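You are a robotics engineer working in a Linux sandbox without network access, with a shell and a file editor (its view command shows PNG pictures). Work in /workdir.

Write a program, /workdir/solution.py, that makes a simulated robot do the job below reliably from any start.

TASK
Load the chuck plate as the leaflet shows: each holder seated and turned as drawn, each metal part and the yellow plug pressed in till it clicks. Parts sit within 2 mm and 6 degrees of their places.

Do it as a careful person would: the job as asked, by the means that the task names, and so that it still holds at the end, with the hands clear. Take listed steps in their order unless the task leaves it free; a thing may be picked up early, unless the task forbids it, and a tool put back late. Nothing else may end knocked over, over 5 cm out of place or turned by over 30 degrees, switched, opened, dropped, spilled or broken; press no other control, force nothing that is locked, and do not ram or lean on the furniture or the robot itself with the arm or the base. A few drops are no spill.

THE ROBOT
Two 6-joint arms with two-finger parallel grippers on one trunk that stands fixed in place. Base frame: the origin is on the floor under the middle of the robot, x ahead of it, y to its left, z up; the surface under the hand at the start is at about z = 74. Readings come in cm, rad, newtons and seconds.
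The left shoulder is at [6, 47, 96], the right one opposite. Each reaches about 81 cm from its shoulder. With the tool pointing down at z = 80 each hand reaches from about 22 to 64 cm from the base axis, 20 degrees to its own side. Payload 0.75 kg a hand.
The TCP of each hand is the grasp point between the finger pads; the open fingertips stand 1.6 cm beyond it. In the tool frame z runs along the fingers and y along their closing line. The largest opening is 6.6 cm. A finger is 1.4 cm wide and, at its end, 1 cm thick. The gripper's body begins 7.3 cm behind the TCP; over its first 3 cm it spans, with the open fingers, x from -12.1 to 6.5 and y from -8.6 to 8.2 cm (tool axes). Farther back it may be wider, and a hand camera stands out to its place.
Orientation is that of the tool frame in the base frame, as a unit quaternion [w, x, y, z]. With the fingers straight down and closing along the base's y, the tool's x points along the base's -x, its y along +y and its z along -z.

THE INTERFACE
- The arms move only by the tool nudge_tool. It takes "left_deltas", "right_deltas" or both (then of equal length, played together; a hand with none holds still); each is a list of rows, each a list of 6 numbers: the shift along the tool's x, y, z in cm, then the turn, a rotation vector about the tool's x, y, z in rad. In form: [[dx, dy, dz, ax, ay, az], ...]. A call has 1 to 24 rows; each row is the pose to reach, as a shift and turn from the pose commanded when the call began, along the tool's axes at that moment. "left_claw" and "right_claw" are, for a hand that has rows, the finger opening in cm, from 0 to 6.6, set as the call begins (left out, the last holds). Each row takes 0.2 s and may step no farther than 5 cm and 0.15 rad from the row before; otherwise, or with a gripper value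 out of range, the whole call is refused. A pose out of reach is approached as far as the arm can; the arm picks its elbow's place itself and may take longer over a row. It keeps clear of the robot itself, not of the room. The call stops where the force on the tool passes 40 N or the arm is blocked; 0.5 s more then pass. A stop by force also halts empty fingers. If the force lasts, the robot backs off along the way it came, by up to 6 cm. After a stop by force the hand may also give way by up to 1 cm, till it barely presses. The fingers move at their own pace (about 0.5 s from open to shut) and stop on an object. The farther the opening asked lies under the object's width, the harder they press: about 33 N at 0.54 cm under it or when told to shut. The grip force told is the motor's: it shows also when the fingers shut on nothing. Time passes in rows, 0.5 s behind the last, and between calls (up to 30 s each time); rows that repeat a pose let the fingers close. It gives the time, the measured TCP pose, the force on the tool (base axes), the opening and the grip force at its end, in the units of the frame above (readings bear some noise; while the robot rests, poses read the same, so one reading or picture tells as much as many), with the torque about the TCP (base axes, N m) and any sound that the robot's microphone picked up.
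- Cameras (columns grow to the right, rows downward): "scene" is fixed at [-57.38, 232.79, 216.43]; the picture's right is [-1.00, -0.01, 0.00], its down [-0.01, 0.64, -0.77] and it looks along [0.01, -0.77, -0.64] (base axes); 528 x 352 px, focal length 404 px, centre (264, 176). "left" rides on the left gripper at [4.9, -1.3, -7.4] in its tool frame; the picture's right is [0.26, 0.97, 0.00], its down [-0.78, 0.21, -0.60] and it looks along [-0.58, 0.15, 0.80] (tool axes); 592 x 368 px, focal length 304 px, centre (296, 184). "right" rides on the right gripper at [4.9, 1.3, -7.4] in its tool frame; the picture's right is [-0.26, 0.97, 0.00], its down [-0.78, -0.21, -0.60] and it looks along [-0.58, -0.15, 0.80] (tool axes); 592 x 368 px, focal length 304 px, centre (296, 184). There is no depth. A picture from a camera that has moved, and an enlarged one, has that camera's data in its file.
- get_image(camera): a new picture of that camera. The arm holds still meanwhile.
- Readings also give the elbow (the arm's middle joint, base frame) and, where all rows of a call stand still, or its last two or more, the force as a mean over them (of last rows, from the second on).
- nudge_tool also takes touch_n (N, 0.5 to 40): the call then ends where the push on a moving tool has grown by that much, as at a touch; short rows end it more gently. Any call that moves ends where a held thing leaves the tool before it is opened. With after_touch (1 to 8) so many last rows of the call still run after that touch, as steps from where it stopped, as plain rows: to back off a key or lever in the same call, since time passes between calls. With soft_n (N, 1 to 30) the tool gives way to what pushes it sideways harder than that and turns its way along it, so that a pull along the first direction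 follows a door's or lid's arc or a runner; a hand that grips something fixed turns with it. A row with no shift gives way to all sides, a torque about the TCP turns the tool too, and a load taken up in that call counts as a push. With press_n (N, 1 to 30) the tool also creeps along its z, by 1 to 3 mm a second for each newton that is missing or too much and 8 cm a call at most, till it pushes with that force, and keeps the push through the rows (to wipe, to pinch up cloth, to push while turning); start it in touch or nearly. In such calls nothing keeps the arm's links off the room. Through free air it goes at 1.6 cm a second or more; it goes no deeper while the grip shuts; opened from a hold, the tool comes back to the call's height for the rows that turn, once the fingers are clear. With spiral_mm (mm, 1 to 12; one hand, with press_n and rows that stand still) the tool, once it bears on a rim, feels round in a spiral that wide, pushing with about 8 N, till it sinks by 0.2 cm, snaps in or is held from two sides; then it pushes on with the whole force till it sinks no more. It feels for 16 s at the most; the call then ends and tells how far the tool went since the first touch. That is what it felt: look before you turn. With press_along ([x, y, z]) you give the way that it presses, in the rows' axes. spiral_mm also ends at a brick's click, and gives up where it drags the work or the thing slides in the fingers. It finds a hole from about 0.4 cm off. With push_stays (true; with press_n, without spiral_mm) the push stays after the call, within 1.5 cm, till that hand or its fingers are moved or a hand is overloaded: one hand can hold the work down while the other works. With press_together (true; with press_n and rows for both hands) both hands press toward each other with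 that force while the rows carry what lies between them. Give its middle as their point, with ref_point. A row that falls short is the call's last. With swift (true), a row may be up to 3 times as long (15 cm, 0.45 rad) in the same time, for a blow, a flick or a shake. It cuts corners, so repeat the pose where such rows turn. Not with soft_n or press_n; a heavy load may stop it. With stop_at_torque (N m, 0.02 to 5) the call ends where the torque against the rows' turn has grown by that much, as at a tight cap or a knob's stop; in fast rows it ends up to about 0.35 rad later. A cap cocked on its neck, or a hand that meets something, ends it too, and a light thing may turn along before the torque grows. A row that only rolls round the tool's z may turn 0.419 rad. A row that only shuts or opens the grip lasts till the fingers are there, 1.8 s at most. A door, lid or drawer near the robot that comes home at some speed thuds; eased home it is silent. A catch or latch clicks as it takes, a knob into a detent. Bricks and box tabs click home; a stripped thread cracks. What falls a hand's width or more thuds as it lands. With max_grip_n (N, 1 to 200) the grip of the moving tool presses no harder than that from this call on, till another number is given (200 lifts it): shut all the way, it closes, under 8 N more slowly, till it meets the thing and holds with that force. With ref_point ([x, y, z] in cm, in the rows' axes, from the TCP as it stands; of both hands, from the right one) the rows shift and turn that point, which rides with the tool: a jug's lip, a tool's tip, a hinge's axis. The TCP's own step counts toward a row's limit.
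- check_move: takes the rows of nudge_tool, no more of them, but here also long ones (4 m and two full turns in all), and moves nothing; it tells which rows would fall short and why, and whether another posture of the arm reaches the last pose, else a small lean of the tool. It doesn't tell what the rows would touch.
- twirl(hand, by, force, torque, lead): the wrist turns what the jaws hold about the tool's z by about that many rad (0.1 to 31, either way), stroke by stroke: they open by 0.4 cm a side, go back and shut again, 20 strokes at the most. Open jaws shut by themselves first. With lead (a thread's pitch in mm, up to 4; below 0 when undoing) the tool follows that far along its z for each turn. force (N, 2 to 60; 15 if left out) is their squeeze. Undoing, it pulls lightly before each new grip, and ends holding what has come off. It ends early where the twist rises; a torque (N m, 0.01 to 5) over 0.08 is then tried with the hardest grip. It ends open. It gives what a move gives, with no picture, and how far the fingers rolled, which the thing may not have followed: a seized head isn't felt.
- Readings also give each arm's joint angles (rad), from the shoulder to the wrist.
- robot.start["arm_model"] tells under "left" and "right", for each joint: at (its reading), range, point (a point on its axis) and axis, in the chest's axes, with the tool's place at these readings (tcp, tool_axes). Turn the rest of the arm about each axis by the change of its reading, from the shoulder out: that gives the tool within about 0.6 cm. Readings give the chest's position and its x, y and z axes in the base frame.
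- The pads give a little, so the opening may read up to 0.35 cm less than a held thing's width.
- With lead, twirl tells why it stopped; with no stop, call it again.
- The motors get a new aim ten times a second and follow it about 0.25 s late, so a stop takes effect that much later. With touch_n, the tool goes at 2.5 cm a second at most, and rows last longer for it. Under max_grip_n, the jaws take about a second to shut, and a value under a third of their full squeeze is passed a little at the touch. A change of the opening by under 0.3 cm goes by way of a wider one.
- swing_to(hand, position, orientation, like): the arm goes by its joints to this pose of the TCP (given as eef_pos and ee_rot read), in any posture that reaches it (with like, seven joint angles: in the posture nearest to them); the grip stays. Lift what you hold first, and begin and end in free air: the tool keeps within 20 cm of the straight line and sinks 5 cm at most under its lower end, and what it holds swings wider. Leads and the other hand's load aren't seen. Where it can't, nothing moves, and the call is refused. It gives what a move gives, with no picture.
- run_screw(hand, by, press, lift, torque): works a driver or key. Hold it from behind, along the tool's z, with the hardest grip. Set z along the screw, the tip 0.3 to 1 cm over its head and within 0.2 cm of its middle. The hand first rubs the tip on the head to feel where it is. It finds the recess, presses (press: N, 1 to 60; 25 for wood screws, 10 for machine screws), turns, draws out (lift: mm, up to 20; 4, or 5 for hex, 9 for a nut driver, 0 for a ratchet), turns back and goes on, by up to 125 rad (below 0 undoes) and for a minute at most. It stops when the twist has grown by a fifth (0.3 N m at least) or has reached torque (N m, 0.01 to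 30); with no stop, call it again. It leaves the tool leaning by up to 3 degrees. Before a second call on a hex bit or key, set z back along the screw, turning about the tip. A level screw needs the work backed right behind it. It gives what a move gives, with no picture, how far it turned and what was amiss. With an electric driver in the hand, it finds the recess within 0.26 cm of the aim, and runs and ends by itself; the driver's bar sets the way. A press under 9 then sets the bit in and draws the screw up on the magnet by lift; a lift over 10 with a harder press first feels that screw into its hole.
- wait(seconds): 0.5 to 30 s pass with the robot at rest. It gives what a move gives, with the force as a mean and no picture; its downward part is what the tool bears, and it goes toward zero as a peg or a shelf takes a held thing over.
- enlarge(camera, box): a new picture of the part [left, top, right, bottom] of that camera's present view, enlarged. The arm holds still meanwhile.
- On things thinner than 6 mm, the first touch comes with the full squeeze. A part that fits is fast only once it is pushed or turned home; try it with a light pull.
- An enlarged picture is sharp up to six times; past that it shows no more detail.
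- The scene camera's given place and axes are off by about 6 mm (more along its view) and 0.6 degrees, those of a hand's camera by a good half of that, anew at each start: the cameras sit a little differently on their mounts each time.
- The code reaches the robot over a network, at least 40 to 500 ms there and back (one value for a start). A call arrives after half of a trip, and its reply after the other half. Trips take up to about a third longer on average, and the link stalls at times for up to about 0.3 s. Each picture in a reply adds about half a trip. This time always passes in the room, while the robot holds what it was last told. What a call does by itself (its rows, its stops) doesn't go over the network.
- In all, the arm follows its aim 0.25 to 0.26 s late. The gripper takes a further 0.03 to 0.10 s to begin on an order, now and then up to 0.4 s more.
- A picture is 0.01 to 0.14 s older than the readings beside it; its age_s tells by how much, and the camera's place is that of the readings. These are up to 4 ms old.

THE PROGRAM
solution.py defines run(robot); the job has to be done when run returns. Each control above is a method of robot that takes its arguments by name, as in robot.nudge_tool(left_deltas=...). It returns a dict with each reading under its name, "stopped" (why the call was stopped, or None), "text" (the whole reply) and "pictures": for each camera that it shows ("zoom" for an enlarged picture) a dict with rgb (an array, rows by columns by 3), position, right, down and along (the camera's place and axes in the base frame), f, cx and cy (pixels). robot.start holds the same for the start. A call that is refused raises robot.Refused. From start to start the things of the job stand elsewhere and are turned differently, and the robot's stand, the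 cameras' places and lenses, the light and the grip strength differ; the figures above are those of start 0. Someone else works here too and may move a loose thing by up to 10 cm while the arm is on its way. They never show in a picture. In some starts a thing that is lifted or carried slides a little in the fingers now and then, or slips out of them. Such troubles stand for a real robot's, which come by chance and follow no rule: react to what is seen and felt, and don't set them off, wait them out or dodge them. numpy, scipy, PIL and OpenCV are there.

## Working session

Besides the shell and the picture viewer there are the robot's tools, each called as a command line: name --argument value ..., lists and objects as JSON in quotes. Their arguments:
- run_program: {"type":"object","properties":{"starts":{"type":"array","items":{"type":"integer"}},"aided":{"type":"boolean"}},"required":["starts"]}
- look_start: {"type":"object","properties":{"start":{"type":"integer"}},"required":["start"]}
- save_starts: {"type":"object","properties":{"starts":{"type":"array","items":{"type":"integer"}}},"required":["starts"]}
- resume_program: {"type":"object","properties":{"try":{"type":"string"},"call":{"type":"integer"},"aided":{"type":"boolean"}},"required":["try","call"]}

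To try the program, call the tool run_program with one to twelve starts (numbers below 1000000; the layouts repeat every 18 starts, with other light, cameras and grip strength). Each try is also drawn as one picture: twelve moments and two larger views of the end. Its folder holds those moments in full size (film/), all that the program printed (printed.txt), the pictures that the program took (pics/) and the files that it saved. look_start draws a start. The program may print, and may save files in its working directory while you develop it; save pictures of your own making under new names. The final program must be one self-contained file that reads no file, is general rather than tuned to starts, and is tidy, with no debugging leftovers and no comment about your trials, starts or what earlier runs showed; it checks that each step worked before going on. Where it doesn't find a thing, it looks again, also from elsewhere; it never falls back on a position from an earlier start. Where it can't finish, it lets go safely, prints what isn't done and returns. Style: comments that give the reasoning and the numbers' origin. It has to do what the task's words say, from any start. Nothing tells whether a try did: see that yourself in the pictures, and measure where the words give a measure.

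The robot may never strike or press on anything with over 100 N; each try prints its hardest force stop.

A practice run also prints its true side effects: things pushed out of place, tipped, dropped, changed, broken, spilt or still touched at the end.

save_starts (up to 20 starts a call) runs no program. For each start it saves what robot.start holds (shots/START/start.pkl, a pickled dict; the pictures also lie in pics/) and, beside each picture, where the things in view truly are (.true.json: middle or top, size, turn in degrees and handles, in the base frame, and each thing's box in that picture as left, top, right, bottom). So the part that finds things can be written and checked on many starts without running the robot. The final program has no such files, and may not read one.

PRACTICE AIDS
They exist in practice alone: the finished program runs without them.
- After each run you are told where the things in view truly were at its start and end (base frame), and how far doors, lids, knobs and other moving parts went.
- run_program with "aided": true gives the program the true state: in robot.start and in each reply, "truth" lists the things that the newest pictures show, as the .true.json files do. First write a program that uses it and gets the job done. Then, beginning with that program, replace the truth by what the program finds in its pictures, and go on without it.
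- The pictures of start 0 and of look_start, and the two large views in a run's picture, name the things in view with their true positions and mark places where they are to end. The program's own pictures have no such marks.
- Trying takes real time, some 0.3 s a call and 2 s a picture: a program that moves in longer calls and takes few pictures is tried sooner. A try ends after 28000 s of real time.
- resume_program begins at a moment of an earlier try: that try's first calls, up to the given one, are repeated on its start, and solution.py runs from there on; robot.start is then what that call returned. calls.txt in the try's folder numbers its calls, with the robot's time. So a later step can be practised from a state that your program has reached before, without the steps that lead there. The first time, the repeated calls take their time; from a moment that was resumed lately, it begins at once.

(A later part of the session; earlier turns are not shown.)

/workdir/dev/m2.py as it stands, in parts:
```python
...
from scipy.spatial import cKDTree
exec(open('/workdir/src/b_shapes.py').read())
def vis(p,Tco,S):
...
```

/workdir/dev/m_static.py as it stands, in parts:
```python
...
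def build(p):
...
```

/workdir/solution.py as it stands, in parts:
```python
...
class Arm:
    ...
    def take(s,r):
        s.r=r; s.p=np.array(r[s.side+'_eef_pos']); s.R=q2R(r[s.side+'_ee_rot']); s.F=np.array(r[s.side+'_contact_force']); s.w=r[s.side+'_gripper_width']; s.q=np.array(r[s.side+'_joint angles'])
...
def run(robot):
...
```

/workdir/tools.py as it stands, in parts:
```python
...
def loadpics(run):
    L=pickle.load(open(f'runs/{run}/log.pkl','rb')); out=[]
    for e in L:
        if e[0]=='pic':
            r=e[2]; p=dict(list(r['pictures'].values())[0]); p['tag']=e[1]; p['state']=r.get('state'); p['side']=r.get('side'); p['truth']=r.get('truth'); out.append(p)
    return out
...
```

View /workdir/tmp/a.png

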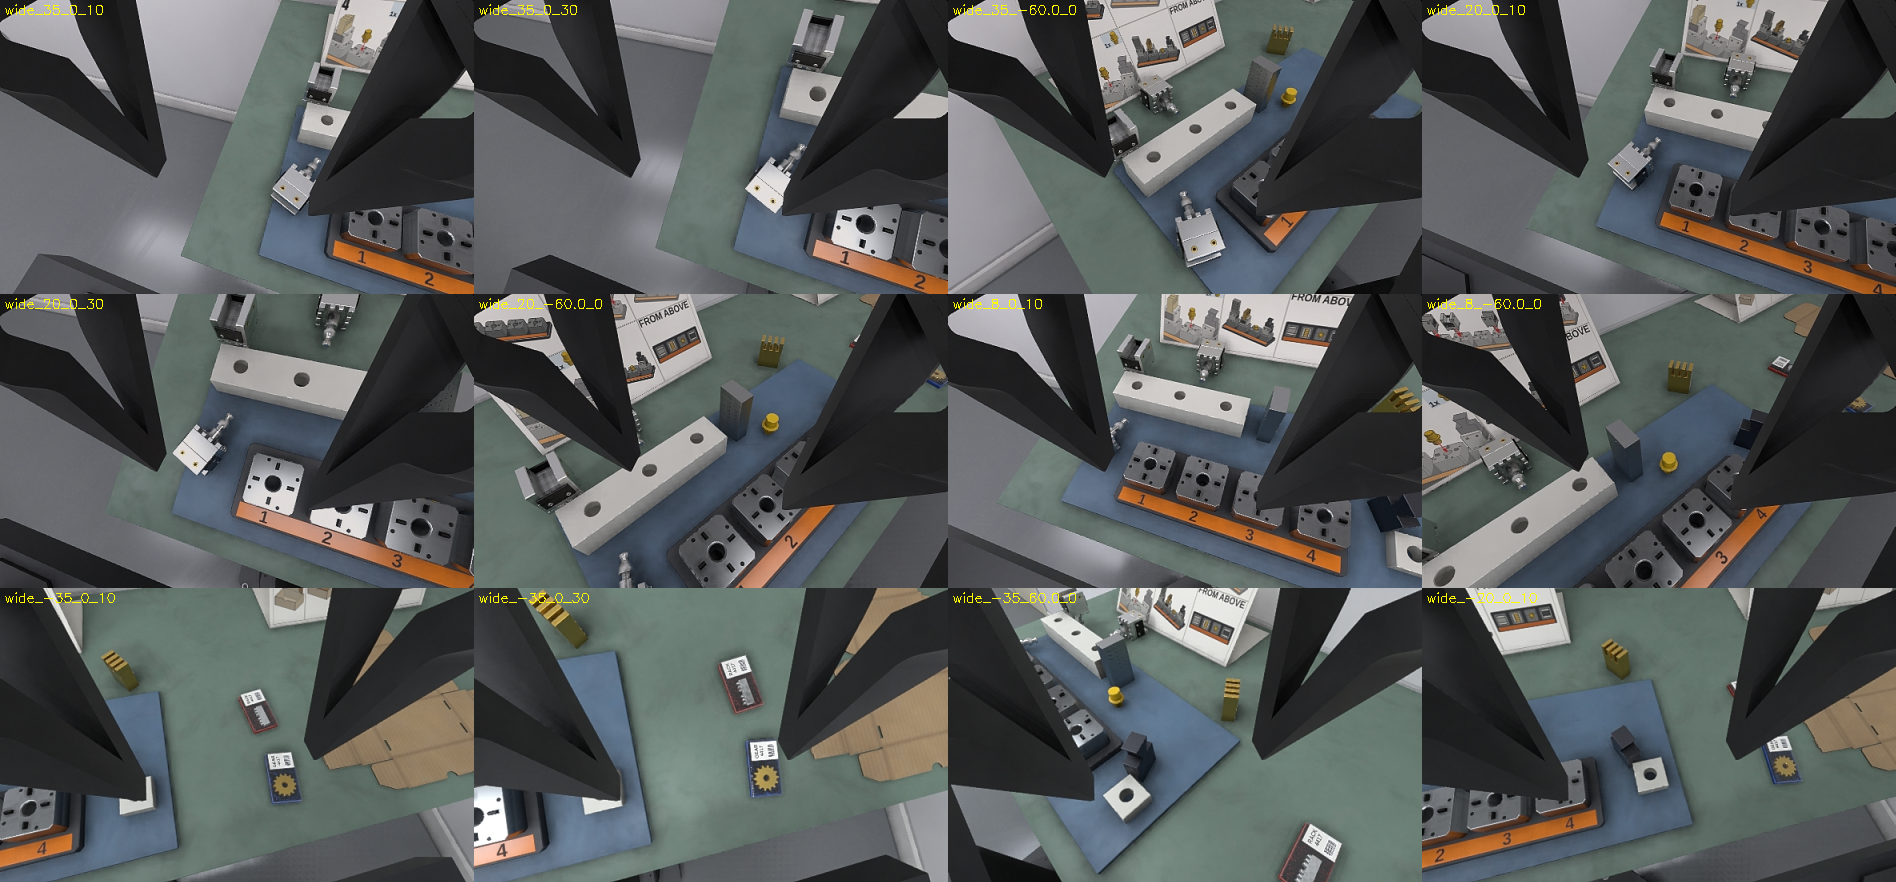

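```bash
cd /workdir; cp src/b_shapes.py dev/b_shapes_param.py; sed -i "s#/workdir/src/b_shapes.py#/workdir/dev/b_shapes_param.py#" dev/m2.py
cat > src/a_geom.py <<'E'
import itertools

import cv2
import numpy as np
from scipy.spatial import ConvexHull
from scipy.spatial.transform import Rotation

# ----------------------------------------------------------------------------------------------
# Poses.  A pose is a 4 x 4 matrix, or a stack of them; lengths are in cm and angles in rad.
# ----------------------------------------------------------------------------------------------

EX, EY, EZ = np.eye(3)
DEG = np.pi / 180


def norm(v):
    return np.linalg.norm(v, axis=-1)


def unit(v):
    return v / np.maximum(norm(v), 1e-9)[..., None]


def turn(vector):
    vector = np.array(vector, float)
    return Rotation.from_rotvec(vector.reshape(-1, 3)).as_matrix().reshape(vector.shape + (3,))


def about(axis, angle):
    return turn(np.multiply.outer(angle, axis))


def turn_of(matrix):
    return Rotation.from_matrix(matrix.reshape(-1, 3, 3)).as_rotvec().reshape(matrix.shape[:-1])


def pose(place=(0, 0, 0), axes=np.eye(3)):
    T = np.zeros(np.broadcast_shapes(np.shape(place)[:-1], axes.shape[:-2]) + (4, 4))
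    T[..., :3, :3], T[..., :3, 3], T[..., 3, 3] = axes, place, 1
    return T


def inverse(T):
    return np.linalg.inv(T)


def carry(T, points):
    """Points of a frame as they lie in the outer one: one set for each pose of a stack."""
    return points @ np.swapaxes(T[..., :3, :3], -1, -2) + (
        T[..., None, :3, 3] if np.ndim(points) > 1 else T[..., :3, 3])


def stepped(T, step):
    """T shifted by step[:3] and turned about its own origin by step[3:], in the outer axes."""
    return pose(T[..., :3, 3] + step[..., :3], turn(step[..., 3:]) @ T[..., :3, :3])


def step_between(A, B):
    """The step for which stepped(A, step) is B."""
    return np.concatenate([B[..., :3, 3] - A[..., :3, 3],
                           turn_of(B[..., :3, :3] @ np.swapaxes(A[..., :3, :3], -1, -2))], -1)


def raised(T, height):
    return pose(np.multiply.outer(height, EZ)) @ T


def drawn_back(T, length):
    """A tool's pose, drawn back along its fingers."""
    return T @ pose(np.multiply.outer(length, -EZ))


def doubt(shift, degrees, axes=np.eye(3)):
    """The covariance of a step, from its standard deviations along and about the given axes."""
    scale = np.kron(np.eye(2), axes) * np.r_[np.broadcast_to(shift, 3),
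                                             np.broadcast_to(degrees, 3) * DEG]
    return scale @ scale.T


E
cat > src/b_shapes.py <<'E'
# ----------------------------------------------------------------------------------------------
# Shapes.  The kit's sizes were measured in enlarged pictures, with the plate (37 x 11.6 cm) as
# the scale.  Where the things stand is found anew in every run.
# ----------------------------------------------------------------------------------------------

def box(x, y, z):
    """Corners of a box.  Each side is a pair (from, to), or a half width."""
    spans = [(-s, s) if np.isscalar(s) else s for s in (x, y, z)]
    return np.array(list(itertools.product(*spans)), float)


def ring(radius, z, count=24):
    angle = np.arange(count) * 2 * np.pi / count
    return np.c_[radius * np.cos(angle), radius * np.sin(angle), np.full(count, float(z))]


def octagon(x, y, cut, heights):
    """Corners of an upright block with half widths x and y whose corners are cut off."""
    return np.vstack([box(x, y - cut, heights), box(x - cut, y, heights)])


def half_turned(points):
    return [points, points * [-1, -1, 1]]


def quarter_turned(points):
    return [points @ about(EZ, k * np.pi / 2) for k in range(4)]


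def creases(corners):
    """The edges of a convex solid: their ends, and the normals of the faces that meet there."""
    hull = ConvexHull(corners)
    for k, neighbours in enumerate(hull.neighbors):
        for m in neighbours[neighbours > k]:
            one, other = hull.equations[[k, m], :3]
            if one @ other < 0.9999:
                yield *corners[np.intersect1d(hull.simplices[k], hull.simplices[m])], one, other


def skin(corner_sets, spacing):
    """Points along the edges and across the faces of convex solids, for tests of clearance."""
    points = []
    for corners in corner_sets:
        for triangle in corners[ConvexHull(corners).simplices]:
            n = int(norm(triangle - np.roll(triangle, 1, 0)).max() / spacing * 3) + 1
            shares = [(i, j, n - i - j) for i in range(n + 1) for j in range(n + 1 - i)]
            points.append(np.array(shares) @ triangle / n)
    points = np.vstack(points)
    # Of all points in one cell of a grid, the one farthest from the middle stands out most.
    points = points[np.argsort(-norm(points - points.mean(0)))]
    kept = np.unique(np.floor(points / spacing), axis=0, return_index=True)[1]
    return np.unique(np.vstack([points[kept], *corner_sets]), axis=0)


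class Solids:
    """Convex solids, each held as the planes that bound it."""

    def __init__(self, corner_sets):
        self.corners = [np.asarray(c, float) for c in corner_sets]
        self.planes = [np.unique(ConvexHull(c).equations.round(5), axis=0).astype(np.float32)
                       for c in self.corners]
        self.low = np.array([c.min(0) for c in self.corners])
        self.high = np.array([c.max(0) for c in self.corners])

    def entry(self, eye, points, swell=-0.03):
        """At what share of the way from the eye to each point a solid is met; 1 if none is.

        The solids are shrunk a little unless told otherwise, so that none hides its own edges.
        """
        rays = (points - eye).astype(np.float32)
        middles, radii = (self.low + self.high) / 2 - eye, norm(self.high - self.low) / 2 + swell
        near = (middles ** 2).sum(1) - np.maximum(unit(rays) @ middles.T, 0) ** 2 < radii ** 2
        share = np.ones(len(points), np.float32)
        for k in np.nonzero(near.any(0))[0]:
            some, planes = np.nonzero(near[:, k])[0], self.planes[k]
            slope = planes[:, :3] @ rays[some].T + 1e-9
            cut = (swell - planes[:, :3] @ eye - planes[:, 3])[:, None] / slope
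            enter = np.where(slope < 0, cut, 0).max(0, initial=0)
            leave = np.where(slope > 0, cut, 1).min(0, initial=1)
            share[some] = np.minimum(share[some], np.where(enter < leave, enter, 1))
        return share

    def gaps(self, points, within):
        """Each point's distance from the solids (a lower bound; below 0 inside), up to `within`."""
        flat = np.ascontiguousarray(points.reshape(-1, 3).T, np.float32)
        gaps = np.full(flat.shape[1], within, np.float32)

        def inside(among, low, high):
            return np.nonzero(((among > low[:, None] - within)
                               & (among < high[:, None] + within)).all(0))[0]

        near = inside(flat, self.low.min(0), self.high.max(0))
        flat = flat[:, near]
        for planes, low, high in zip(self.planes, self.low, self.high) if len(near) else ():
            some = inside(flat, low, high)
            gaps[near[some]] = np.minimum(gaps[near[some]],
                                          (planes[:, :3] @ flat[:, some] + planes[:, 3:]).max(0))
        return gaps.reshape(points.shape[:-1])


class Shape:
    """The edges that a thing shows in a picture, and the solids that hide what lies behind it.

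    Each edge point keeps its direction and the normals of the two faces that meet there.  An
    edge between two facets of a round body shows only as the body's outline.
    """

    def __init__(self, spacing):
        self.spacing = spacing
        self.rows, self.pieces, self.sketches = [], [], {}

    def edge(self, a, b, one, other, piece=-1):
        length = norm(b - a)
        count = max(1, round(min(length / self.spacing, 12 + length / 0.8)))
        for share in (np.arange(count) + 0.5) / count:
            self.rows.append(np.r_[a + share * (b - a), (b - a) / length, one, other,
                                   length / count, piece])

    def mark(self, loop, normal):
        """An outline drawn on a face, such as a screw's head or the rim of a hole."""
        for a, b in zip(loop, np.roll(loop, 1, axis=0)):
            self.edge(a, b, normal, normal)

    def disc(self, middle, normal, radius, count):
        across = unit(np.cross(normal, [0.3, 0.5, 0.7]))
        axes = np.c_[across, np.cross(normal, across), normal]
        # The polygon's sides are sampled in their middles, which are to lie on the circle.
        self.mark(ring(radius / np.cos(np.pi / count), 0, count) @ axes.T + middle, normal)

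    def solid(self, corners):
        for a, b, one, other in creases(corners):
            self.edge(a, b, one, other, len(self.pieces))
        self.pieces.append(corners)

    def lathe(self, *profile):
        """A convex round piece about the z axis, from pairs of radius and height."""
        self.solid(np.vstack([ring(radius, z) for radius, z in profile]))

    def finish(self):
        self.solids, rows = Solids(self.pieces), np.array(self.rows)
        for k, planes in enumerate(self.solids.planes):
            # No edge shows inside another piece, nor where two pieces join in one flat face.
            heights = rows[:, :3] @ planes[:, :3].T + planes[:, 3]
            flush = np.maximum(rows[:, 6:9] @ planes[:, :3].T, rows[:, 9:12] @ planes[:, :3].T)
            seam = ((heights > -0.01) & (flush > 0.999)).any(1) & (heights.max(1) < 0.01)
            rows = rows[~(seam | (heights.max(1) < -0.01)) | np.isin(rows[:, 13], (k, -1))]
        self.points, self.tangents, self.one, self.other = np.split(rows[:, :12], 4, axis=1)
        self.lengths = rows[:, 12]
        self.outline_only = ((self.one * self.other).sum(1) > 0.9) & (rows[:, 13] >= 0)
        self.corners = np.vstack(self.pieces)
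        return self

    def showing(self, eye):
        """The numbers of the edge points that the thing itself does not hide from the eye."""
        rays = eye - self.points
        one, other = (rays * self.one).sum(1) > 0, (rays * self.other).sum(1) > 0
        some = np.nonzero(np.where(self.outline_only, one != other, one | other))[0]
        return some[self.solids.entry(eye, self.points[some]) >= 1]

    def sketch(self, eye, count):
        """A fixed count of evenly spread edge points that show, and the length each stands for.

        They are kept for each direction, in steps of about ten degrees, since searches ask often.
        """
        key = count, *np.round(unit(eye) * 6)
        if key not in self.sketches:
            some = self.showing(unit(np.array(key[1:]) + 0.01) * norm(eye))
            lengths = np.cumsum(self.lengths[some] * norm(np.cross(self.tangents[some], unit(eye))))
            picked = np.searchsorted(lengths, (np.arange(count) + 0.5) / count * lengths[-1])
            self.sketches[key] = some[picked], lengths[-1] / count
        return self.sketches[key]


# All poses are kept in the board's frame: its origin lies on the board under the plate's middle,
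# x points away from the orange strip, y from chuck 4 to chuck 1, and z up.
BOARD_X, BOARD_Y, TABLE_Z = (-8.7, 21.3), (-32.0, 28.0), -1.0
CHUCKS = {number: np.array([0.8, 22.5 - 9.0 * number, 5.2]) for number in (1, 2, 3, 4)}
RACK_HOLES = [np.array([15.8, y, 4.8]) for y in (4.5, 13.5, 22.5)]


def board_shape():
    """Rounded edges are drawn along the middle of the rounding, up to 0.5 mm inside the faces."""
    shape = Shape(0.35)
    shape.solid(box(BOARD_X, BOARD_Y, (TABLE_Z, 0)))
    shape.solid(octagon(5.78, 18.48, 0.55, (0, 1.56)))                          # plate
    shape.mark(box((-5.42, -3.21), 17.5, (1.6, 1.6))[[0, 2, 6, 4]], EZ)         # orange strip
    prism = np.vstack([box((1.87, 2.79), 0.244, (0, 0.28)), box((1.87, 2.79), 0.1, (0, 0.556))])
    for top in CHUCKS.values():
        shape.solid(octagon(3.47, 3.47, 0.46, (-3.64, -0.01)) + top)
        shape.disc(top, EZ, 1.09, 20)
        shape.disc(top - 0.02 * EZ, EZ, 0.99, 20)
        for corners, screw in zip(quarter_turned(prism), quarter_turned(np.array([2.9, 1.35, 0]))):
            shape.solid(corners + top)
            shape.disc(screw + top, EZ, 0.23, 8)
    shape.solid(box((12.83, 18.77), (0.53, 26.47), (0, 4.75)))                  # rack
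    shape.solid(box((-2.17, 2.77), (-29.47, -24.53), (0, 2.15)))                # the plug's stand
    for hole in RACK_HOLES + [np.array([0.3, -27.0, 2.2])]:
        shape.disc(hole - 0.04 * EZ, EZ, 1.05, 16)
    return shape.finish()


def leaflet_shape():
    """An A3 board that leans back; the origin lies under the middle of its lower edge."""
    shape = Shape(1.0)
    shape.solid(np.vstack([box((0, 0.4), 21, (0, 0)), box((13.4, 13.8), 21, (26.5, 26.5))]))
    return shape.finish()


# The loose things have their origin in the middle of their outer box and z up as they are fitted.
# Their x is the way across the holder's slot, y the way along it.

def holder_shape():
    shape = Shape(0.22)
    shape.solid(box(2.48, 2.48, (0.12, 2.6)))
    for jaw, cheek in zip(half_turned(box((1.33, 2.48), 2.48, (2.6, 4.98))),
                          half_turned(box(2.0, (2.48, 2.8), (1.24, 3.76)))):
        shape.solid(jaw)
        shape.solid(cheek)
    for side in (-1, 1):
        shape.edge(*box((2.48 * side,) * 2, 2.48, (2.6, 2.6))[[0, 2]], side * EX, side * EX)
        for other in (-1, 1):
            for radius in (0.375, 0.19):                                        # brass rings
                shape.disc(np.array([2.53 * side, 1.3 * other, 3.95]), side * EX, radius, 10)
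            shape.disc(np.array([1.2 * other, 2.83 * side, 1.93]), side * EY, 0.28, 8)
    for feet in (box((1.72, 2.48), (1.72, 2.48), (-0.56, 0.12)),
                 box((1.86, 2.48), (0.31, 0.95), (-0.42, 0.12)),
                 box((1.86, 2.48), (-0.95, -0.31), (-0.42, 0.12))):
        for foot in quarter_turned(feet):
            shape.solid(foot)
    shape.lathe((0.79, 0.12), (0.79, -1.86))                                    # spigot
    shape.lathe((0.51, -1.86), (0.51, -2.65))
    shape.lathe((0.85, -2.65), (0.85, -3.2), (0.41, -4.08))
    shape.lathe((0.41, -4.08), (0.6, -4.65), (0.46, -5.0))
    return shape.finish()


PART_X, PART_Y = 1.275, 2.45                                  # half sizes, the same for all three
SLIT_DOTS = np.array([[0, 0, 4.12 - 0.885 * row] for row in range(6)])


def slit_block_shape():
    shape = Shape(0.22)
    shape.solid(box(PART_X, PART_Y, 5.1))
    return shape.finish()


def comb_shape():
    shape = Shape(0.22)
    shape.solid(box(PART_X, PART_Y, (-3.3, 1.3)))
    for y in np.linspace(-1, 1, 4) * (PART_Y - 0.35):
        shape.solid(box(PART_X, (y - 0.35, y + 0.35), (1.3, 3.3)))
    return shape.finish()


def punch_shape():
    shape = Shape(0.22)
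    shape.solid(box(PART_X, PART_Y, (-3.8, 0.98)))
    shape.solid(box(PART_X, 0.8, (0.98, 1.85)))
    shape.solid(np.vstack([box(PART_X, 0.8, (1.85, 1.85)), box(PART_X, 1.6, (3.8, 3.8))]))
    return shape.finish()


def plug_shape():
    shape = Shape(0.22)
    shape.lathe((1.11, 0), (1.11, 1.9), (1.01, 2.0))
    shape.lathe((1.51, -0.32), (1.51, 0))
    shape.lathe((0.89, -2.0), (0.89, -0.32))
    return shape.finish()


class Body:
    """A shape at a pose."""

    def __init__(self, shape, at):
        self.shape, self.pose = shape, at


E
cat > src/c_arm.py <<'E'
# ----------------------------------------------------------------------------------------------
# The arms.  Link lengths and joint ranges are those of robot.start["arm_model"]; the third of
# its seven joints is fixed and left out.  The wrist is kept bent one way, so that each pose has
# one posture and no move passes the straight wrist, where the forearm would spin.
# ----------------------------------------------------------------------------------------------

UPPER_ARM, FOREARM, HAND = np.array([5.96, 0, 30.0]), 30.0, 19.97
JOINT_AXES = np.array([EZ, EY, EY, EZ, EY, EZ])
# The ranges less about 8 degrees for the errors of the readings, with the elbow never stretched.
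JOINTS_LOW = np.array([-2.0, -1.6, 0.5, -2.4, 0.3, -2.9])
JOINTS_HIGH = np.array([2.0, 1.1, 2.7, 2.4, 2.05, 2.9])
OPEN = 6.6


def links(q):
    """The frames of the six joints and of the tool, in the shoulder's frame."""
    frames, T = [], pose()
    for k, reach in enumerate((0 * EZ, 0 * EZ, UPPER_ARM, 0 * EZ, FOREARM * EZ, 0 * EZ)):
        T = T @ pose(reach, about(JOINT_AXES[k], q[..., k]))
        frames.append(T)
    return frames + [T @ pose(HAND * EZ)]


def joints_for(T):
    """The joint angles that put the tool at T in the shoulder's frame; NaN beyond its reach."""
    wrist = T[..., :3, 3] - HAND * T[..., :3, 2]
    upper, kink = norm(UPPER_ARM), np.arctan2(UPPER_ARM[0], UPPER_ARM[2])
    bend = (norm(wrist) ** 2 - upper ** 2 - FOREARM ** 2) / (2 * upper * FOREARM)
    elbow = np.arccos(np.clip(bend, -1, 1))
    swing = np.arctan2(wrist[..., 1], wrist[..., 0])
    lean = (np.arctan2(norm(wrist[..., :2]), wrist[..., 2])
            - np.arctan2(FOREARM * np.sin(elbow), upper + FOREARM * np.cos(elbow)))
    M = about(EY, -lean - elbow) @ about(EZ, -swing) @ T[..., :3, :3]
    q = np.stack([swing, lean - kink, elbow + kink, np.arctan2(M[..., 1, 2], M[..., 0, 2]),
                  np.arccos(np.clip(M[..., 2, 2], -1, 1)),
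                  np.arctan2(M[..., 2, 1], -M[..., 2, 0])], -1)
    return np.where(np.abs(bend)[..., None] <= 1, q, np.nan)


def leeway(q):
    """How far, in rad, a posture is from the nearest limit; below 0 beyond it or out of reach."""
    return np.nan_to_num(np.minimum(q - JOINTS_LOW, JOINTS_HIGH - q).min(-1), nan=-1)


def levers(q):
    """The lever, in units of 50 cm, with which the gripper's weight bears on each joint."""
    frames = links(q)
    weight = drawn_back(frames[6], 8.0)[..., :3, 3]
    return np.stack([np.cross(T[..., :3, :3] @ axis, weight - T[..., :3, 3])[..., 2]
                     for T, axis in zip(frames, JOINT_AXES)], -1) / -50


# The gripper in the tool's frame, as the task gives it and as the other hand's camera shows it.
# A finger's y counts from its pad.
FINGER = [np.vstack([box((-0.4, 0.7), (0, 0.3), (1.65, 1.65)), box((-0.8, 0.9), (0, 1), (0.6, 0.6)),
                     box((-2.1, 1.7), (0.4, 2.5), (-3, -3))]),
          np.vstack([box((-2.1, 1.7), (0.4, 2.5), (-3, -3)), box(2.8, (0.6, 2.6), (-4.4, -4.4)),
                     box(2.2, (0.6, 2.6), (-7.3, -7.3))])]
PALM = [box(3.0, 8.6, (-10.0, -7.3)), box((-12.1, -4), 2.8, (-14.0, -9.0)),
        box((3, 6.5), 2.6, (-9.6, -6.9)), box((-4.5, 3), 3.5, (-22.0, -10.0))]
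FINGER_SOLIDS, PALM_SOLIDS = Solids(FINGER), Solids(PALM)
FOREARM_SOLIDS = Solids([box(3.5, 4.0, (-3.0, FOREARM + 3))])
FINGER_SKIN, PALM_SKIN = skin(FINGER, 1.0), skin(PALM, 2.0)
FOREARM_SKIN = skin(FOREARM_SOLIDS.corners, 5.0)


def finger_frames(opening):
    """The second finger is the first one's mirror image."""
    return [np.diag([1.0, side, 1, 1]) @ pose(EY * opening / 2) for side in (1, -1)]


def read_pose(reply, side):
    w, x, y, z = reply[side + '_ee_rot']
    return pose(reply[side + '_eef_pos'], Rotation.from_quat([x, y, z, w]).as_matrix())


def camera_pose(picture):
    axes = np.c_[picture['right'], picture['down'], picture['along']]
    return pose(picture['position'], Rotation.from_matrix(axes).as_matrix())


class Arm:
    """One arm, and what has been learnt about where its readings are wrong.

    The tool truly lies millimetres and degrees from where it is read.  Each picture of the board
    tells where the camera truly is, and a Kalman filter puts that down to five causes, six
    numbers each: the shoulder's place against the board, an offset of each joint, its sag under
    the hand's weight, its play (which is forgotten as the joint moves on), and the camera's seat.
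    """

    SHOULDER, OFFSET, SAG, PLAY, SEAT = (slice(6 * k, 6 * k + 6) for k in range(5))
    PLAY_SIZE = 0.15 * DEG

    def __init__(self, robot, side):
        start = robot.start
        self.robot, self.side = robot, side
        self.shoulder = pose(np.add(start['chest position'], start['arm_model'][side]['point'][1]))
        self.seat = inverse(read_pose(start, side)) @ camera_pose(start['pictures'][side])
        self.base = pose()          # the base frame in the board's, as far as it is known
        self.errors = np.zeros(30)
        # The task gives the errors' sizes: 2 to 6 degrees at the tool, 3.5 mm and 0.35 degrees at
        # the camera's seat.  Shoulder and elbow move the tool by millimetres, so they err less.
        self.spread = np.diag(np.r_[2, 2, 0.3, np.array([0.15, 0.15, 3, 1, 1, 1, 2, 2, 3]) * DEG,
                                    np.array([0, 1, 1, 3, 3, 0]) * DEG + 1e-4, [self.PLAY_SIZE] * 6,
                                    [0.3] * 3, [0.3 * DEG] * 3] ** 2)
        self.q = None
        self.note(start)

    def note(self, reply):
        self.opening = reply[self.side + '_gripper_width']
        self.force = self.base[:3, :3] @ reply[self.side + '_contact_force']
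        self.note_pose(read_pose(reply, self.side))

    def note_pose(self, read):
        q = joints_for(inverse(self.shoulder) @ read)
        if self.q is not None:
            self.forget_play(np.exp(-np.abs(q - self.q) / 0.3))
        self.q, self.read = q, read

    def forget_play(self, kept):
        keep = np.ones(30)
        keep[self.PLAY] = kept
        self.errors = keep * self.errors
        self.spread = np.outer(keep, keep) * self.spread + np.diag(1 - keep ** 2) * self.PLAY_SIZE ** 2

    def mount(self, errors=None):
        """The shoulder's frame in the board's."""
        errors = self.errors if errors is None else errors
        return stepped(self.base @ self.shoulder, errors[..., self.SHOULDER])

    def joint_errors(self, q, errors):
        return errors[..., self.OFFSET] + errors[..., self.PLAY] + errors[..., self.SAG] * levers(q)

    @property
    def posture(self):
        """The true joint angles.  All planning is done in these."""
        return self.q + self.joint_errors(self.q, self.errors)

    @property
    def tool(self):
        return self.tool_at(self.posture)

    @property
    def eye(self):
        """The camera's pose in the tool's frame."""
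        return stepped(self.seat, self.errors[self.SEAT])

    def tool_at(self, posture):
        return self.mount() @ links(posture)[6]

    def posture_for(self, T):
        return joints_for(inverse(self.mount()) @ T)

    def camera_model(self):
        """The camera's pose, and how it changes with each of the errors."""
        errors = self.errors + np.vstack([np.zeros(30), 1e-4 * np.eye(30)])
        cameras = (self.mount(errors) @ links(self.q + self.joint_errors(self.q, errors))[6]
                   @ stepped(self.seat, errors[:, self.SEAT]))
        return cameras[0], step_between(cameras[0], cameras[1:]).T / 1e-4

    def camera(self):
        """Where the camera is expected, and the covariance of that."""
        camera, slope = self.camera_model()
        return camera, slope @ self.spread @ slope.T

    def learn(self, camera, covariance):
        before = self.errors
        for _ in range(3):                  # degrees of error are too much for one linear step
            expected, slope = self.camera_model()
            gain = self.spread @ slope.T @ inverse(slope @ self.spread @ slope.T + covariance)
            self.errors = before + gain @ (step_between(expected, camera)
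                                           + slope @ (self.errors - before))
        self.spread = self.spread - gain @ slope @ self.spread
        self.spread = (self.spread + self.spread.T) / 2

    def fingers(self):
        return [(FINGER_SOLIDS, self.tool @ frame) for frame in finger_frames(self.opening)]

    def parts(self, posture=None):
        """The solids of the hand and the forearm, each with its pose."""
        frames = [self.mount() @ T for T in links(self.posture if posture is None else posture)]
        return [(PALM_SOLIDS, frames[6]), (FOREARM_SOLIDS, frames[2])] + [
            (FINGER_SOLIDS, frames[6] @ frame) for frame in finger_frames(self.opening)]

    def skin(self, postures, opening):
        """Points on the fingers, and on the rest of the arm, for each of the postures."""
        frames = [self.mount() @ T for T in links(postures)]
        fingers = np.vstack([carry(frame, FINGER_SKIN) for frame in finger_frames(opening)])
        return carry(frames[6], fingers), np.concatenate(
            [carry(frames[6], PALM_SKIN), carry(frames[2], FOREARM_SKIN)], -2)

    def reading_for(self, postures):
        return self.shoulder @ links(postures - self.joint_errors(postures, self.errors))[6]

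    def nudge(self, readings, claw=None, **options):
        """Passes through poses given as they would be read.

        The rows count from the pose as read, not as last commanded.  So whatever the arm trails
        its command by is made up for in the next move, and no stop can put the two out of step.
        """
        rows = step_between(pose(), inverse(self.read) @ np.array(readings))
        options[self.side + '_deltas'] = rows.round(4).tolist()
        if claw is not None:
            options[self.side + '_claw'] = float(claw)
        reply = self.robot.nudge_tool(**options)
        self.note(reply)
        return reply


E
cat > src/d_vision.py <<'E'
# ----------------------------------------------------------------------------------------------
# Seeing.  The metal things mirror the table and the board, so their colours tell little, but
# their edges are sharp.  A search tries many poses against maps of edges; a fit then draws the
# best ones onto the edges to a fraction of a pixel.
# ----------------------------------------------------------------------------------------------

DIRECTIONS = 12             # edges are sorted by direction, in steps of 15 degrees
RANDOM = np.random.default_rng(0)


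class Picture:
    def __init__(self, data):
        self.rgb, self.focal = data['rgb'], data['f']
        self.centre = np.array([data['cx'], data['cy']]) - 0.5      # pixel 0 spans 0 to 1
        self.size = np.array(self.rgb.shape[1::-1])

    def tone(self):
        """The root of the colours, in which an edge in the shade is as strong as a lit one."""
        return cv2.GaussianBlur(np.sqrt(self.rgb.astype(np.float32) / 255), (0, 0), 0.7)

    def project(self, seen):
        return self.focal * seen[..., :2] / np.maximum(seen[..., 2:], 0.5) + self.centre

    def holds(self, pixels, margin=4):
        return ((pixels > margin) & (pixels < self.size - 1 - margin)).all(-1)


def across_edges(seen, tangents):
    """The normals in the picture of edges given in the camera's frame, scaled by foreshortening."""
    along = tangents[..., :2] - seen[..., :2] * tangents[..., 2:] / np.maximum(seen[..., 2:], 0.5)
    return along[..., ::-1] * [-1, 1]


def direction_of(normals):
    return np.round(np.arctan2(normals[..., 1], normals[..., 0]) / np.pi * DIRECTIONS
                    ).astype(int) % DIRECTIONS


def first_met(eye, points, screens, swell=-0.03):
    """As Solids.entry, for a list of solids with their poses."""
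    share = np.ones(len(points))
    for solids, T in screens:
        back = inverse(T)
        share = np.minimum(share, solids.entry(carry(back, eye), carry(back, points), swell))
    return share


def screens_of(bodies):
    return [(body.shape.solids, body.pose) for body in bodies]


class Shot:
    """The pictures that a hand's camera took from one pose: the whole view, then enlargements."""

    def __init__(self, arm, picture, other_arm):
        self.pictures = [Picture(picture)]
        self.pose, self.covariance = arm.camera()
        # The own fingers ride with the camera, so they are kept in its frame.
        self.fingers = [(solids, inverse(self.pose) @ T) for solids, T in arm.fingers()]
        self.others = other_arm.parts()
        self.maps = {}

    def sees(self, points, screens):
        """Which points nothing hides.  The robot's parts are taken 1.5 mm larger for safety."""
        robot = [(solids, self.pose @ T) for solids, T in self.fingers] + self.others
        eye = self.pose[:3, 3]
        return np.minimum(first_met(eye, points, robot, 0.15), first_met(eye, points, screens)) >= 1

    def edges(self, body, screens):
        """The numbers of the body's edge points that are in sight in the whole view."""
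        some = body.shape.showing(carry(inverse(body.pose), self.pose[:3, 3]))
        points = carry(body.pose, body.shape.points[some])
        seen = carry(inverse(self.pose), points)
        inside = (seen[:, 2] > 2) & self.pictures[0].holds(self.pictures[0].project(seen))
        return some[inside][self.sees(points[inside], screens)]

    def edge_map(self, tolerance):
        """For each direction and pixel, how much an edge there speaks for a pose, or against it.

        A clear edge within the tolerance counts about +0.5 and a blank -0.25.  The mean of the
        surroundings is taken off, so that print and clutter count as blank.  Behind the fingers
        nothing counts.
        """
        if tolerance not in self.maps:
            picture = self.pictures[0]
            tone = picture.tone()
            gx, gy = (cv2.Sobel(tone, -1, *order) / 8 for order in ((1, 0), (0, 1)))
            xx, yy, xy = (gx * gx).sum(2), (gy * gy).sum(2), (gx * gy).sum(2)
            strength, angle = np.sqrt(xx + yy), np.arctan2(2 * xy, xx - yy) / 2
            # The grain sets the median, and an edge is to stand well above it.
            strength = strength ** 2 / (strength ** 2 + (0.006 + 2 * np.median(strength)) ** 2)
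            hidden = np.zeros(tone.shape[:2], np.uint8)
            for solids, T in self.fingers:
                for corners in solids.corners:
                    outline = picture.project(carry(T, corners)).astype(np.int32)
                    cv2.fillConvexPoly(hidden, cv2.convexHull(outline), 1)
            free = 1 - cv2.dilate(hidden, np.ones((15, 15), np.uint8))
            free[[0, -1]] = free[:, [0, -1]] = 0
            reach = cv2.getStructuringElement(cv2.MORPH_ELLIPSE, (2 * tolerance - 1,) * 2)
            layers = []
            for k in range(DIRECTIONS):
                match = free * strength * np.cos(angle - k * np.pi / DIRECTIONS) ** 20
                match = cv2.GaussianBlur(cv2.dilate(match, reach), (0, 0), 0.5 * tolerance)
                layers.append(free * (match - cv2.blur(match, (12 * tolerance + 9,) * 2) - 0.25))
            self.maps[tolerance] = np.array(layers, np.float32)
        return self.maps[tolerance]

    def evidence(self, edge_map, points, tangents, shifts):
        """The map's value at each edge point, for each shift of the points: (..., shifts)."""
        picture, back = self.pictures[0], inverse(self.pose)
        seen = carry(back, points).astype(np.float32)
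        layer = direction_of(across_edges(seen, tangents @ back[:3, :3].T))
        shifts = (shifts @ back[:3, :3].T).astype(np.float32)
        scale = picture.focal / np.maximum(seen[..., 2:] + shifts[:, 2], 0.5)
        column, row = (np.clip((seen[..., k, None] + shifts[:, k]) * scale
                               + np.float32(picture.centre[k] + 0.5), 0, picture.size[k] - 1
                               ).astype(np.int32) for k in (0, 1))
        width, height = picture.size
        return edge_map.take((row + (layer * height).astype(np.int32)[..., None]) * int(width) + column)


def nearest_edges(tone, pixels, normals, reach):
    """How far along each normal the picture's edge lies, and how clear it is (0 to 1)."""
    steps = np.arange(-reach - 1, reach + 1.01, 0.5)
    profile = 0
    for aside in (-1.2, 0, 1.2):                     # three parallel lines even out the grain
        at = pixels + aside * normals[:, ::-1] * [-1, 1]
        at = (at[:, None] + steps[:, None] * normals[:, None]).astype(np.float32)
        profile = profile + cv2.remap(tone, at, None, cv2.INTER_LINEAR,
                                      borderMode=cv2.BORDER_REPLICATE) / 3
    slope = norm(profile[:, 2:] - profile[:, :-2])
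    left, middle, right, steps = slope[:, :-2], slope[:, 1:-1], slope[:, 2:], steps[2:-2]
    merit = ((middle >= right) & (middle > left)) * np.minimum(middle, 0.06) * np.exp(
        -(steps / reach) ** 2)
    best = np.arange(len(pixels)), merit.argmax(1)
    peak = 0.25 * (left - right)[best] / np.minimum((left - 2 * middle + right)[best], -1e-6)
    clear = np.clip((middle[best] - 0.006) / 0.03, 0, 1) * (merit[best] > 0)
    return steps[best[1]] + np.clip(peak, -0.25, 0.25), clear


def fit(shots, bodies, free, screens, reaches=(5, 4, 3, 2, 2, 1.5)):
    """Draws the bodies' edges onto those of the shots, by least squares.

    `free` gives the prior covariance of each shot or body that may move.  Each of these gets
    `covariance` (afterwards) and `measured` (by the pictures alone).  Each body gets `seen`, the
    length of its edges in sight over all shots, and `found`, how much of that lies on an edge.
    """
    slots = {item: slice(6 * k, 6 * k + 6) for k, item in enumerate(free)}
    priors = {item: item.pose for item in free}
    tones = {picture: picture.tone() for shot in shots for picture in shot.pictures}
    for count, reach in enumerate(reaches):
        if count in (0, len(reaches) // 2):
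            sight = {(shot, body): shot.edges(body, screens + screens_of(
                [other for other in bodies if other is not body]))
                for shot in shots for body in bodies}
        normal, pull = np.zeros((6 * len(free),) * 2), np.zeros(6 * len(free))
        for body in bodies:
            body.seen = body.found = 1e-6
        for (shot, body), some in sight.items():
            relative = inverse(shot.pose) @ body.pose
            for picture in shot.pictures[::-1]:      # each point counts in its largest picture
                seen = carry(relative, body.shape.points[some])
                inside = picture.holds(picture.project(seen))
                used, seen, some = some[inside], seen[inside], some[~inside]
                if not len(used):
                    continue
                normals = across_edges(seen, body.shape.tangents[used] @ relative[:3, :3].T)
                lengths, normals = body.shape.lengths[used] * norm(normals), unit(normals)
                pixels_per_cm = picture.focal / seen[:, 2]
                # Roundings and small errors of the shapes take up more pixels in a close view.
                blur = np.sqrt(1 + (np.median(pixels_per_cm) / 30) ** 2)
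                offsets, clear = nearest_edges(tones[picture], picture.project(seen), normals,
                                               reach * blur)
                body.seen += lengths.sum()
                body.found += (lengths * np.minimum(2 * clear, 1))[np.abs(offsets) < blur].sum()
                # About eight pixels of an edge make one measurement that is good to half a pixel.
                weights = (clear * np.minimum(lengths * pixels_per_cm / 8, 1) / (0.5 * blur) ** 2
                           / (1 + (offsets / (0.3 * reach * blur)) ** 2))
                slopes = pixels_per_cm[:, None] * np.c_[
                    normals, -(normals * seen[:, :2]).sum(1) / seen[:, 2]] @ shot.pose[:3, :3].T
                points, rows = carry(shot.pose, seen), np.zeros((len(used), len(pull)))
                for item, sign in ((body, 1), (shot, -1)):
                    if item in free:
                        rows[:, slots[item]] = sign * np.c_[
                            slopes, np.cross(points - item.pose[:3, 3], slopes)]
                normal += rows.T @ (rows * weights[:, None])
                pull += rows.T @ (weights * offsets)
        for item, slot in slots.items():
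            item.measured = inverse(normal[slot, slot] + 1e-4 * np.eye(6))
            normal[slot, slot] += inverse(free[item])
            pull[slot] += inverse(free[item]) @ step_between(item.pose, priors[item])
        covariance = inverse(normal)
        for item, slot in slots.items():
            item.pose = stepped(item.pose, (covariance @ pull)[slot])
            item.covariance = covariance[slot, slot]


def home_in(merit, start, covariance, count=1500):
    """The best pose near `start`, by sampling ever more narrowly round the best samples so far."""
    steps, information = RANDOM.multivariate_normal(np.zeros(6), covariance, count), inverse(covariance)
    for shrink, tolerance in ((0.3, 5), (0.2, 5), (0.12, 3), (0.08, 3), (0.04, 2), (0.02, 2)):
        merits = merit(stepped(start, steps), tolerance)
        merits -= 0.01 * np.abs(merits).max() * ((steps @ information) * steps).sum(1) / 2
        best = steps[np.argsort(-merits)[:count // 60]]
        steps = best[RANDOM.integers(len(best), size=count)] + RANDOM.multivariate_normal(
            np.zeros(6), shrink ** 2 * covariance + 0.2 * np.cov(best.T), count)
        steps[:len(best)] = best
    return stepped(start, best[0])


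E
cat > build.sh <<'E'
#!/bin/bash
# usage: build.sh [extra files appended]  -> solution.py
cat src/*.py "$@" > solution.py
E
chmod +x build.sh; rm -rf src/__pycache__
python3 - <<'E'
import time,glob
t=time.time()
exec(''.join(open(f).read() for f in sorted(glob.glob('src/*.py'))))
print(time.time()-t,len(FINGER_SKIN),len(PALM_SKIN),len(FOREARM_SKIN))
for f in (board_shape,leaflet_shape,holder_shape,slit_block_shape,comb_shape,punch_shape,plug_shape):
    t=time.time(); s=f(); print(f.__name__,len(s.points),round(time.time()-t,2))
import pickle
st=pickle.load(open('shots/3/start.pkl','rb'))
print({k:v for k,v in st['pictures']['left'].items() if k!='rgb'})
class R: start=st
for side in('left','right'):
    a=Arm(R,side); print(a.q,st[side+'_joint angles'],a.seat.round(3)); c,cov=a.camera(); print(np.sqrt(np.diag(cov)))
E
```

```text
1.164588451385498 135 255 32
board_shape 3256 0.29
leaflet_shape 292 0.01
holder_shape 1884 0.12
slit_block_shape 220 0.01
comb_shape 480 0.02
punch_shape 362 0.01
plug_shape 672 0.04
{'position': array([ 30.09,   3.95, 104.89]), 'right': array([-0.2514,  0.9677,  0.0146]), 'down': array([0.7823, 0.1943, 0.5917]), 'along': array([ 0.5699,  0.1601, -0.806 ]), 'f': 304.0, 'cx': 296.0, 'cy': 184.0, 'age_s': 0.05}
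[-9.65729812e-01  5.60381620e-01  1.03929238e+00 -1.35219367e-03
  1.55748016e+00 -9.59701304e-01] [0.965, 0.562, 0.0, 1.037, 0.002, 1.56, 0.96] [[ 0.257 -0.775 -0.577  4.776]
 [ 0.966  0.206  0.154 -1.299]
 [-0.    -0.597  0.802 -7.429]
 [ 0.     0.     0.     1.   ]]
[3.1597506  2.49082828 1.44174507 0.04438526 0.03999017 0.07634925]
[1.53101059e-01 7.70988906e-02 1.67313962e+00 4.53338087e-04
 1.40747211e+00 1.51023742e-01] [0.154, 0.077, 0.0, 1.672, 0.0, 1.408, 0.15] [[-0.256 -0.775 -0.578  4.867]
 [ 0.967 -0.205 -0.153  1.285]
 [-0.    -0.598  0.802 -7.436]
 [ 0.     0.     0.     1.   ]]
[2.15132024 2.74773608 1.00128533 0.03525823 0.04626812 0.07659748]
```

```bash
cd /workdir; cat > dev/prod.py <<'E'
import glob,os,sys,pickle,time
os.environ.setdefault('OMP_NUM_THREADS','1')
sys.path.insert(0,'/workdir')
exec(compile(''.join(open(f).read() for f in sorted(glob.glob('/workdir/src/*.py'))),'/workdir/tmp/all.py','exec'))
open('/workdir/tmp/all.py','w').write(''.join(open(f).read() for f in sorted(glob.glob('/workdir/src/*.py'))))
from tools import sheet,loadpics
np.set_printoptions(precision=3,suppress=True,linewidth=200)
E
python3 - <<'E'
exec(open('dev/prod.py').read())
for side in('left','right'):
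    S=[]
    for s in range(18):
        st=pickle.load(open(f'shots/{s}/start.pkl','rb')); S.append(inverse(read_pose(st,side))@camera_pose(st['pictures'][side]))
    S=np.array(S); print(side,S[:,:3,3].mean(0),S[:,:3,3].std(0),step_between(S[0],S)[:,3:].std(0)/DEG); print(S[:,0,3])
    P=[p for p in loadpics('004_start0')+loadpics('005_start0') if p['side']==side and p['state']]
    S=np.array([inverse(read_pose(p['state'],side))@camera_pose(p) for p in P]); print(S[:,:3,3].mean(0),S[:,:3,3].std(0),step_between(S[0],S)[:,3:].std(0)/DEG)
    print(np.array([step_between(camera_pose(a),camera_pose(b)) for a,b in zip(P,P[1:]) if b['tag'].endswith('_z')]).std(0)*[1,1,1,57,57,57])
    print(S[:12,:3,3].T)
E
```

```text
left [ 4.876 -1.307 -7.429] [0.065 0.054 0.019] [0.073 0.073 0.05 ]
[4.872 4.91  4.929 4.776 4.874 4.937 4.914 4.77  4.819 4.9   4.984 4.804 4.817 4.912 4.959 4.934 4.88  4.775]
[ 4.845 -1.334 -7.385] [0.06  0.064 0.049] [0.082 0.107 0.201]
[0.011 0.008 0.008 0.028 0.007 0.005]
[[ 4.878  4.888  4.716  4.671  4.779  4.788  4.908  4.9    4.913  4.923  4.757  4.748]
 [-1.304 -1.304 -1.322 -1.311 -1.264 -1.254 -1.334 -1.329 -1.277 -1.277 -1.282 -1.252]
 [-7.321 -7.324 -7.38  -7.387 -7.428 -7.431 -7.421 -7.419 -7.388 -7.391 -7.395 -7.424]]
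right [ 4.853  1.293 -7.444] [0.026 0.014 0.019] [0.076 0.038 0.054]
[4.897 4.847 4.862 4.867 4.836 4.849 4.854 4.844 4.842 4.869 4.862 4.859 4.878 4.854 4.887 4.86  4.794 4.795]
[ 4.855  1.291 -7.424] [0.034 0.035 0.037] [0.073 0.076 0.09 ]
[0.006 0.005 0.006 0.006 0.005 0.003]
[[ 4.823  4.813  4.822  4.822  4.867  4.867  4.865  4.874  4.817  4.817  4.863  4.872]
 [ 1.306  1.306  1.3    1.3    1.22   1.22   1.235  1.239  1.317  1.308  1.312  1.309]
 [-7.368 -7.365 -7.436 -7.436 -7.444 -7.444 -7.452 -7.456 -7.396 -7.407 -7.469 -7.471]]
```

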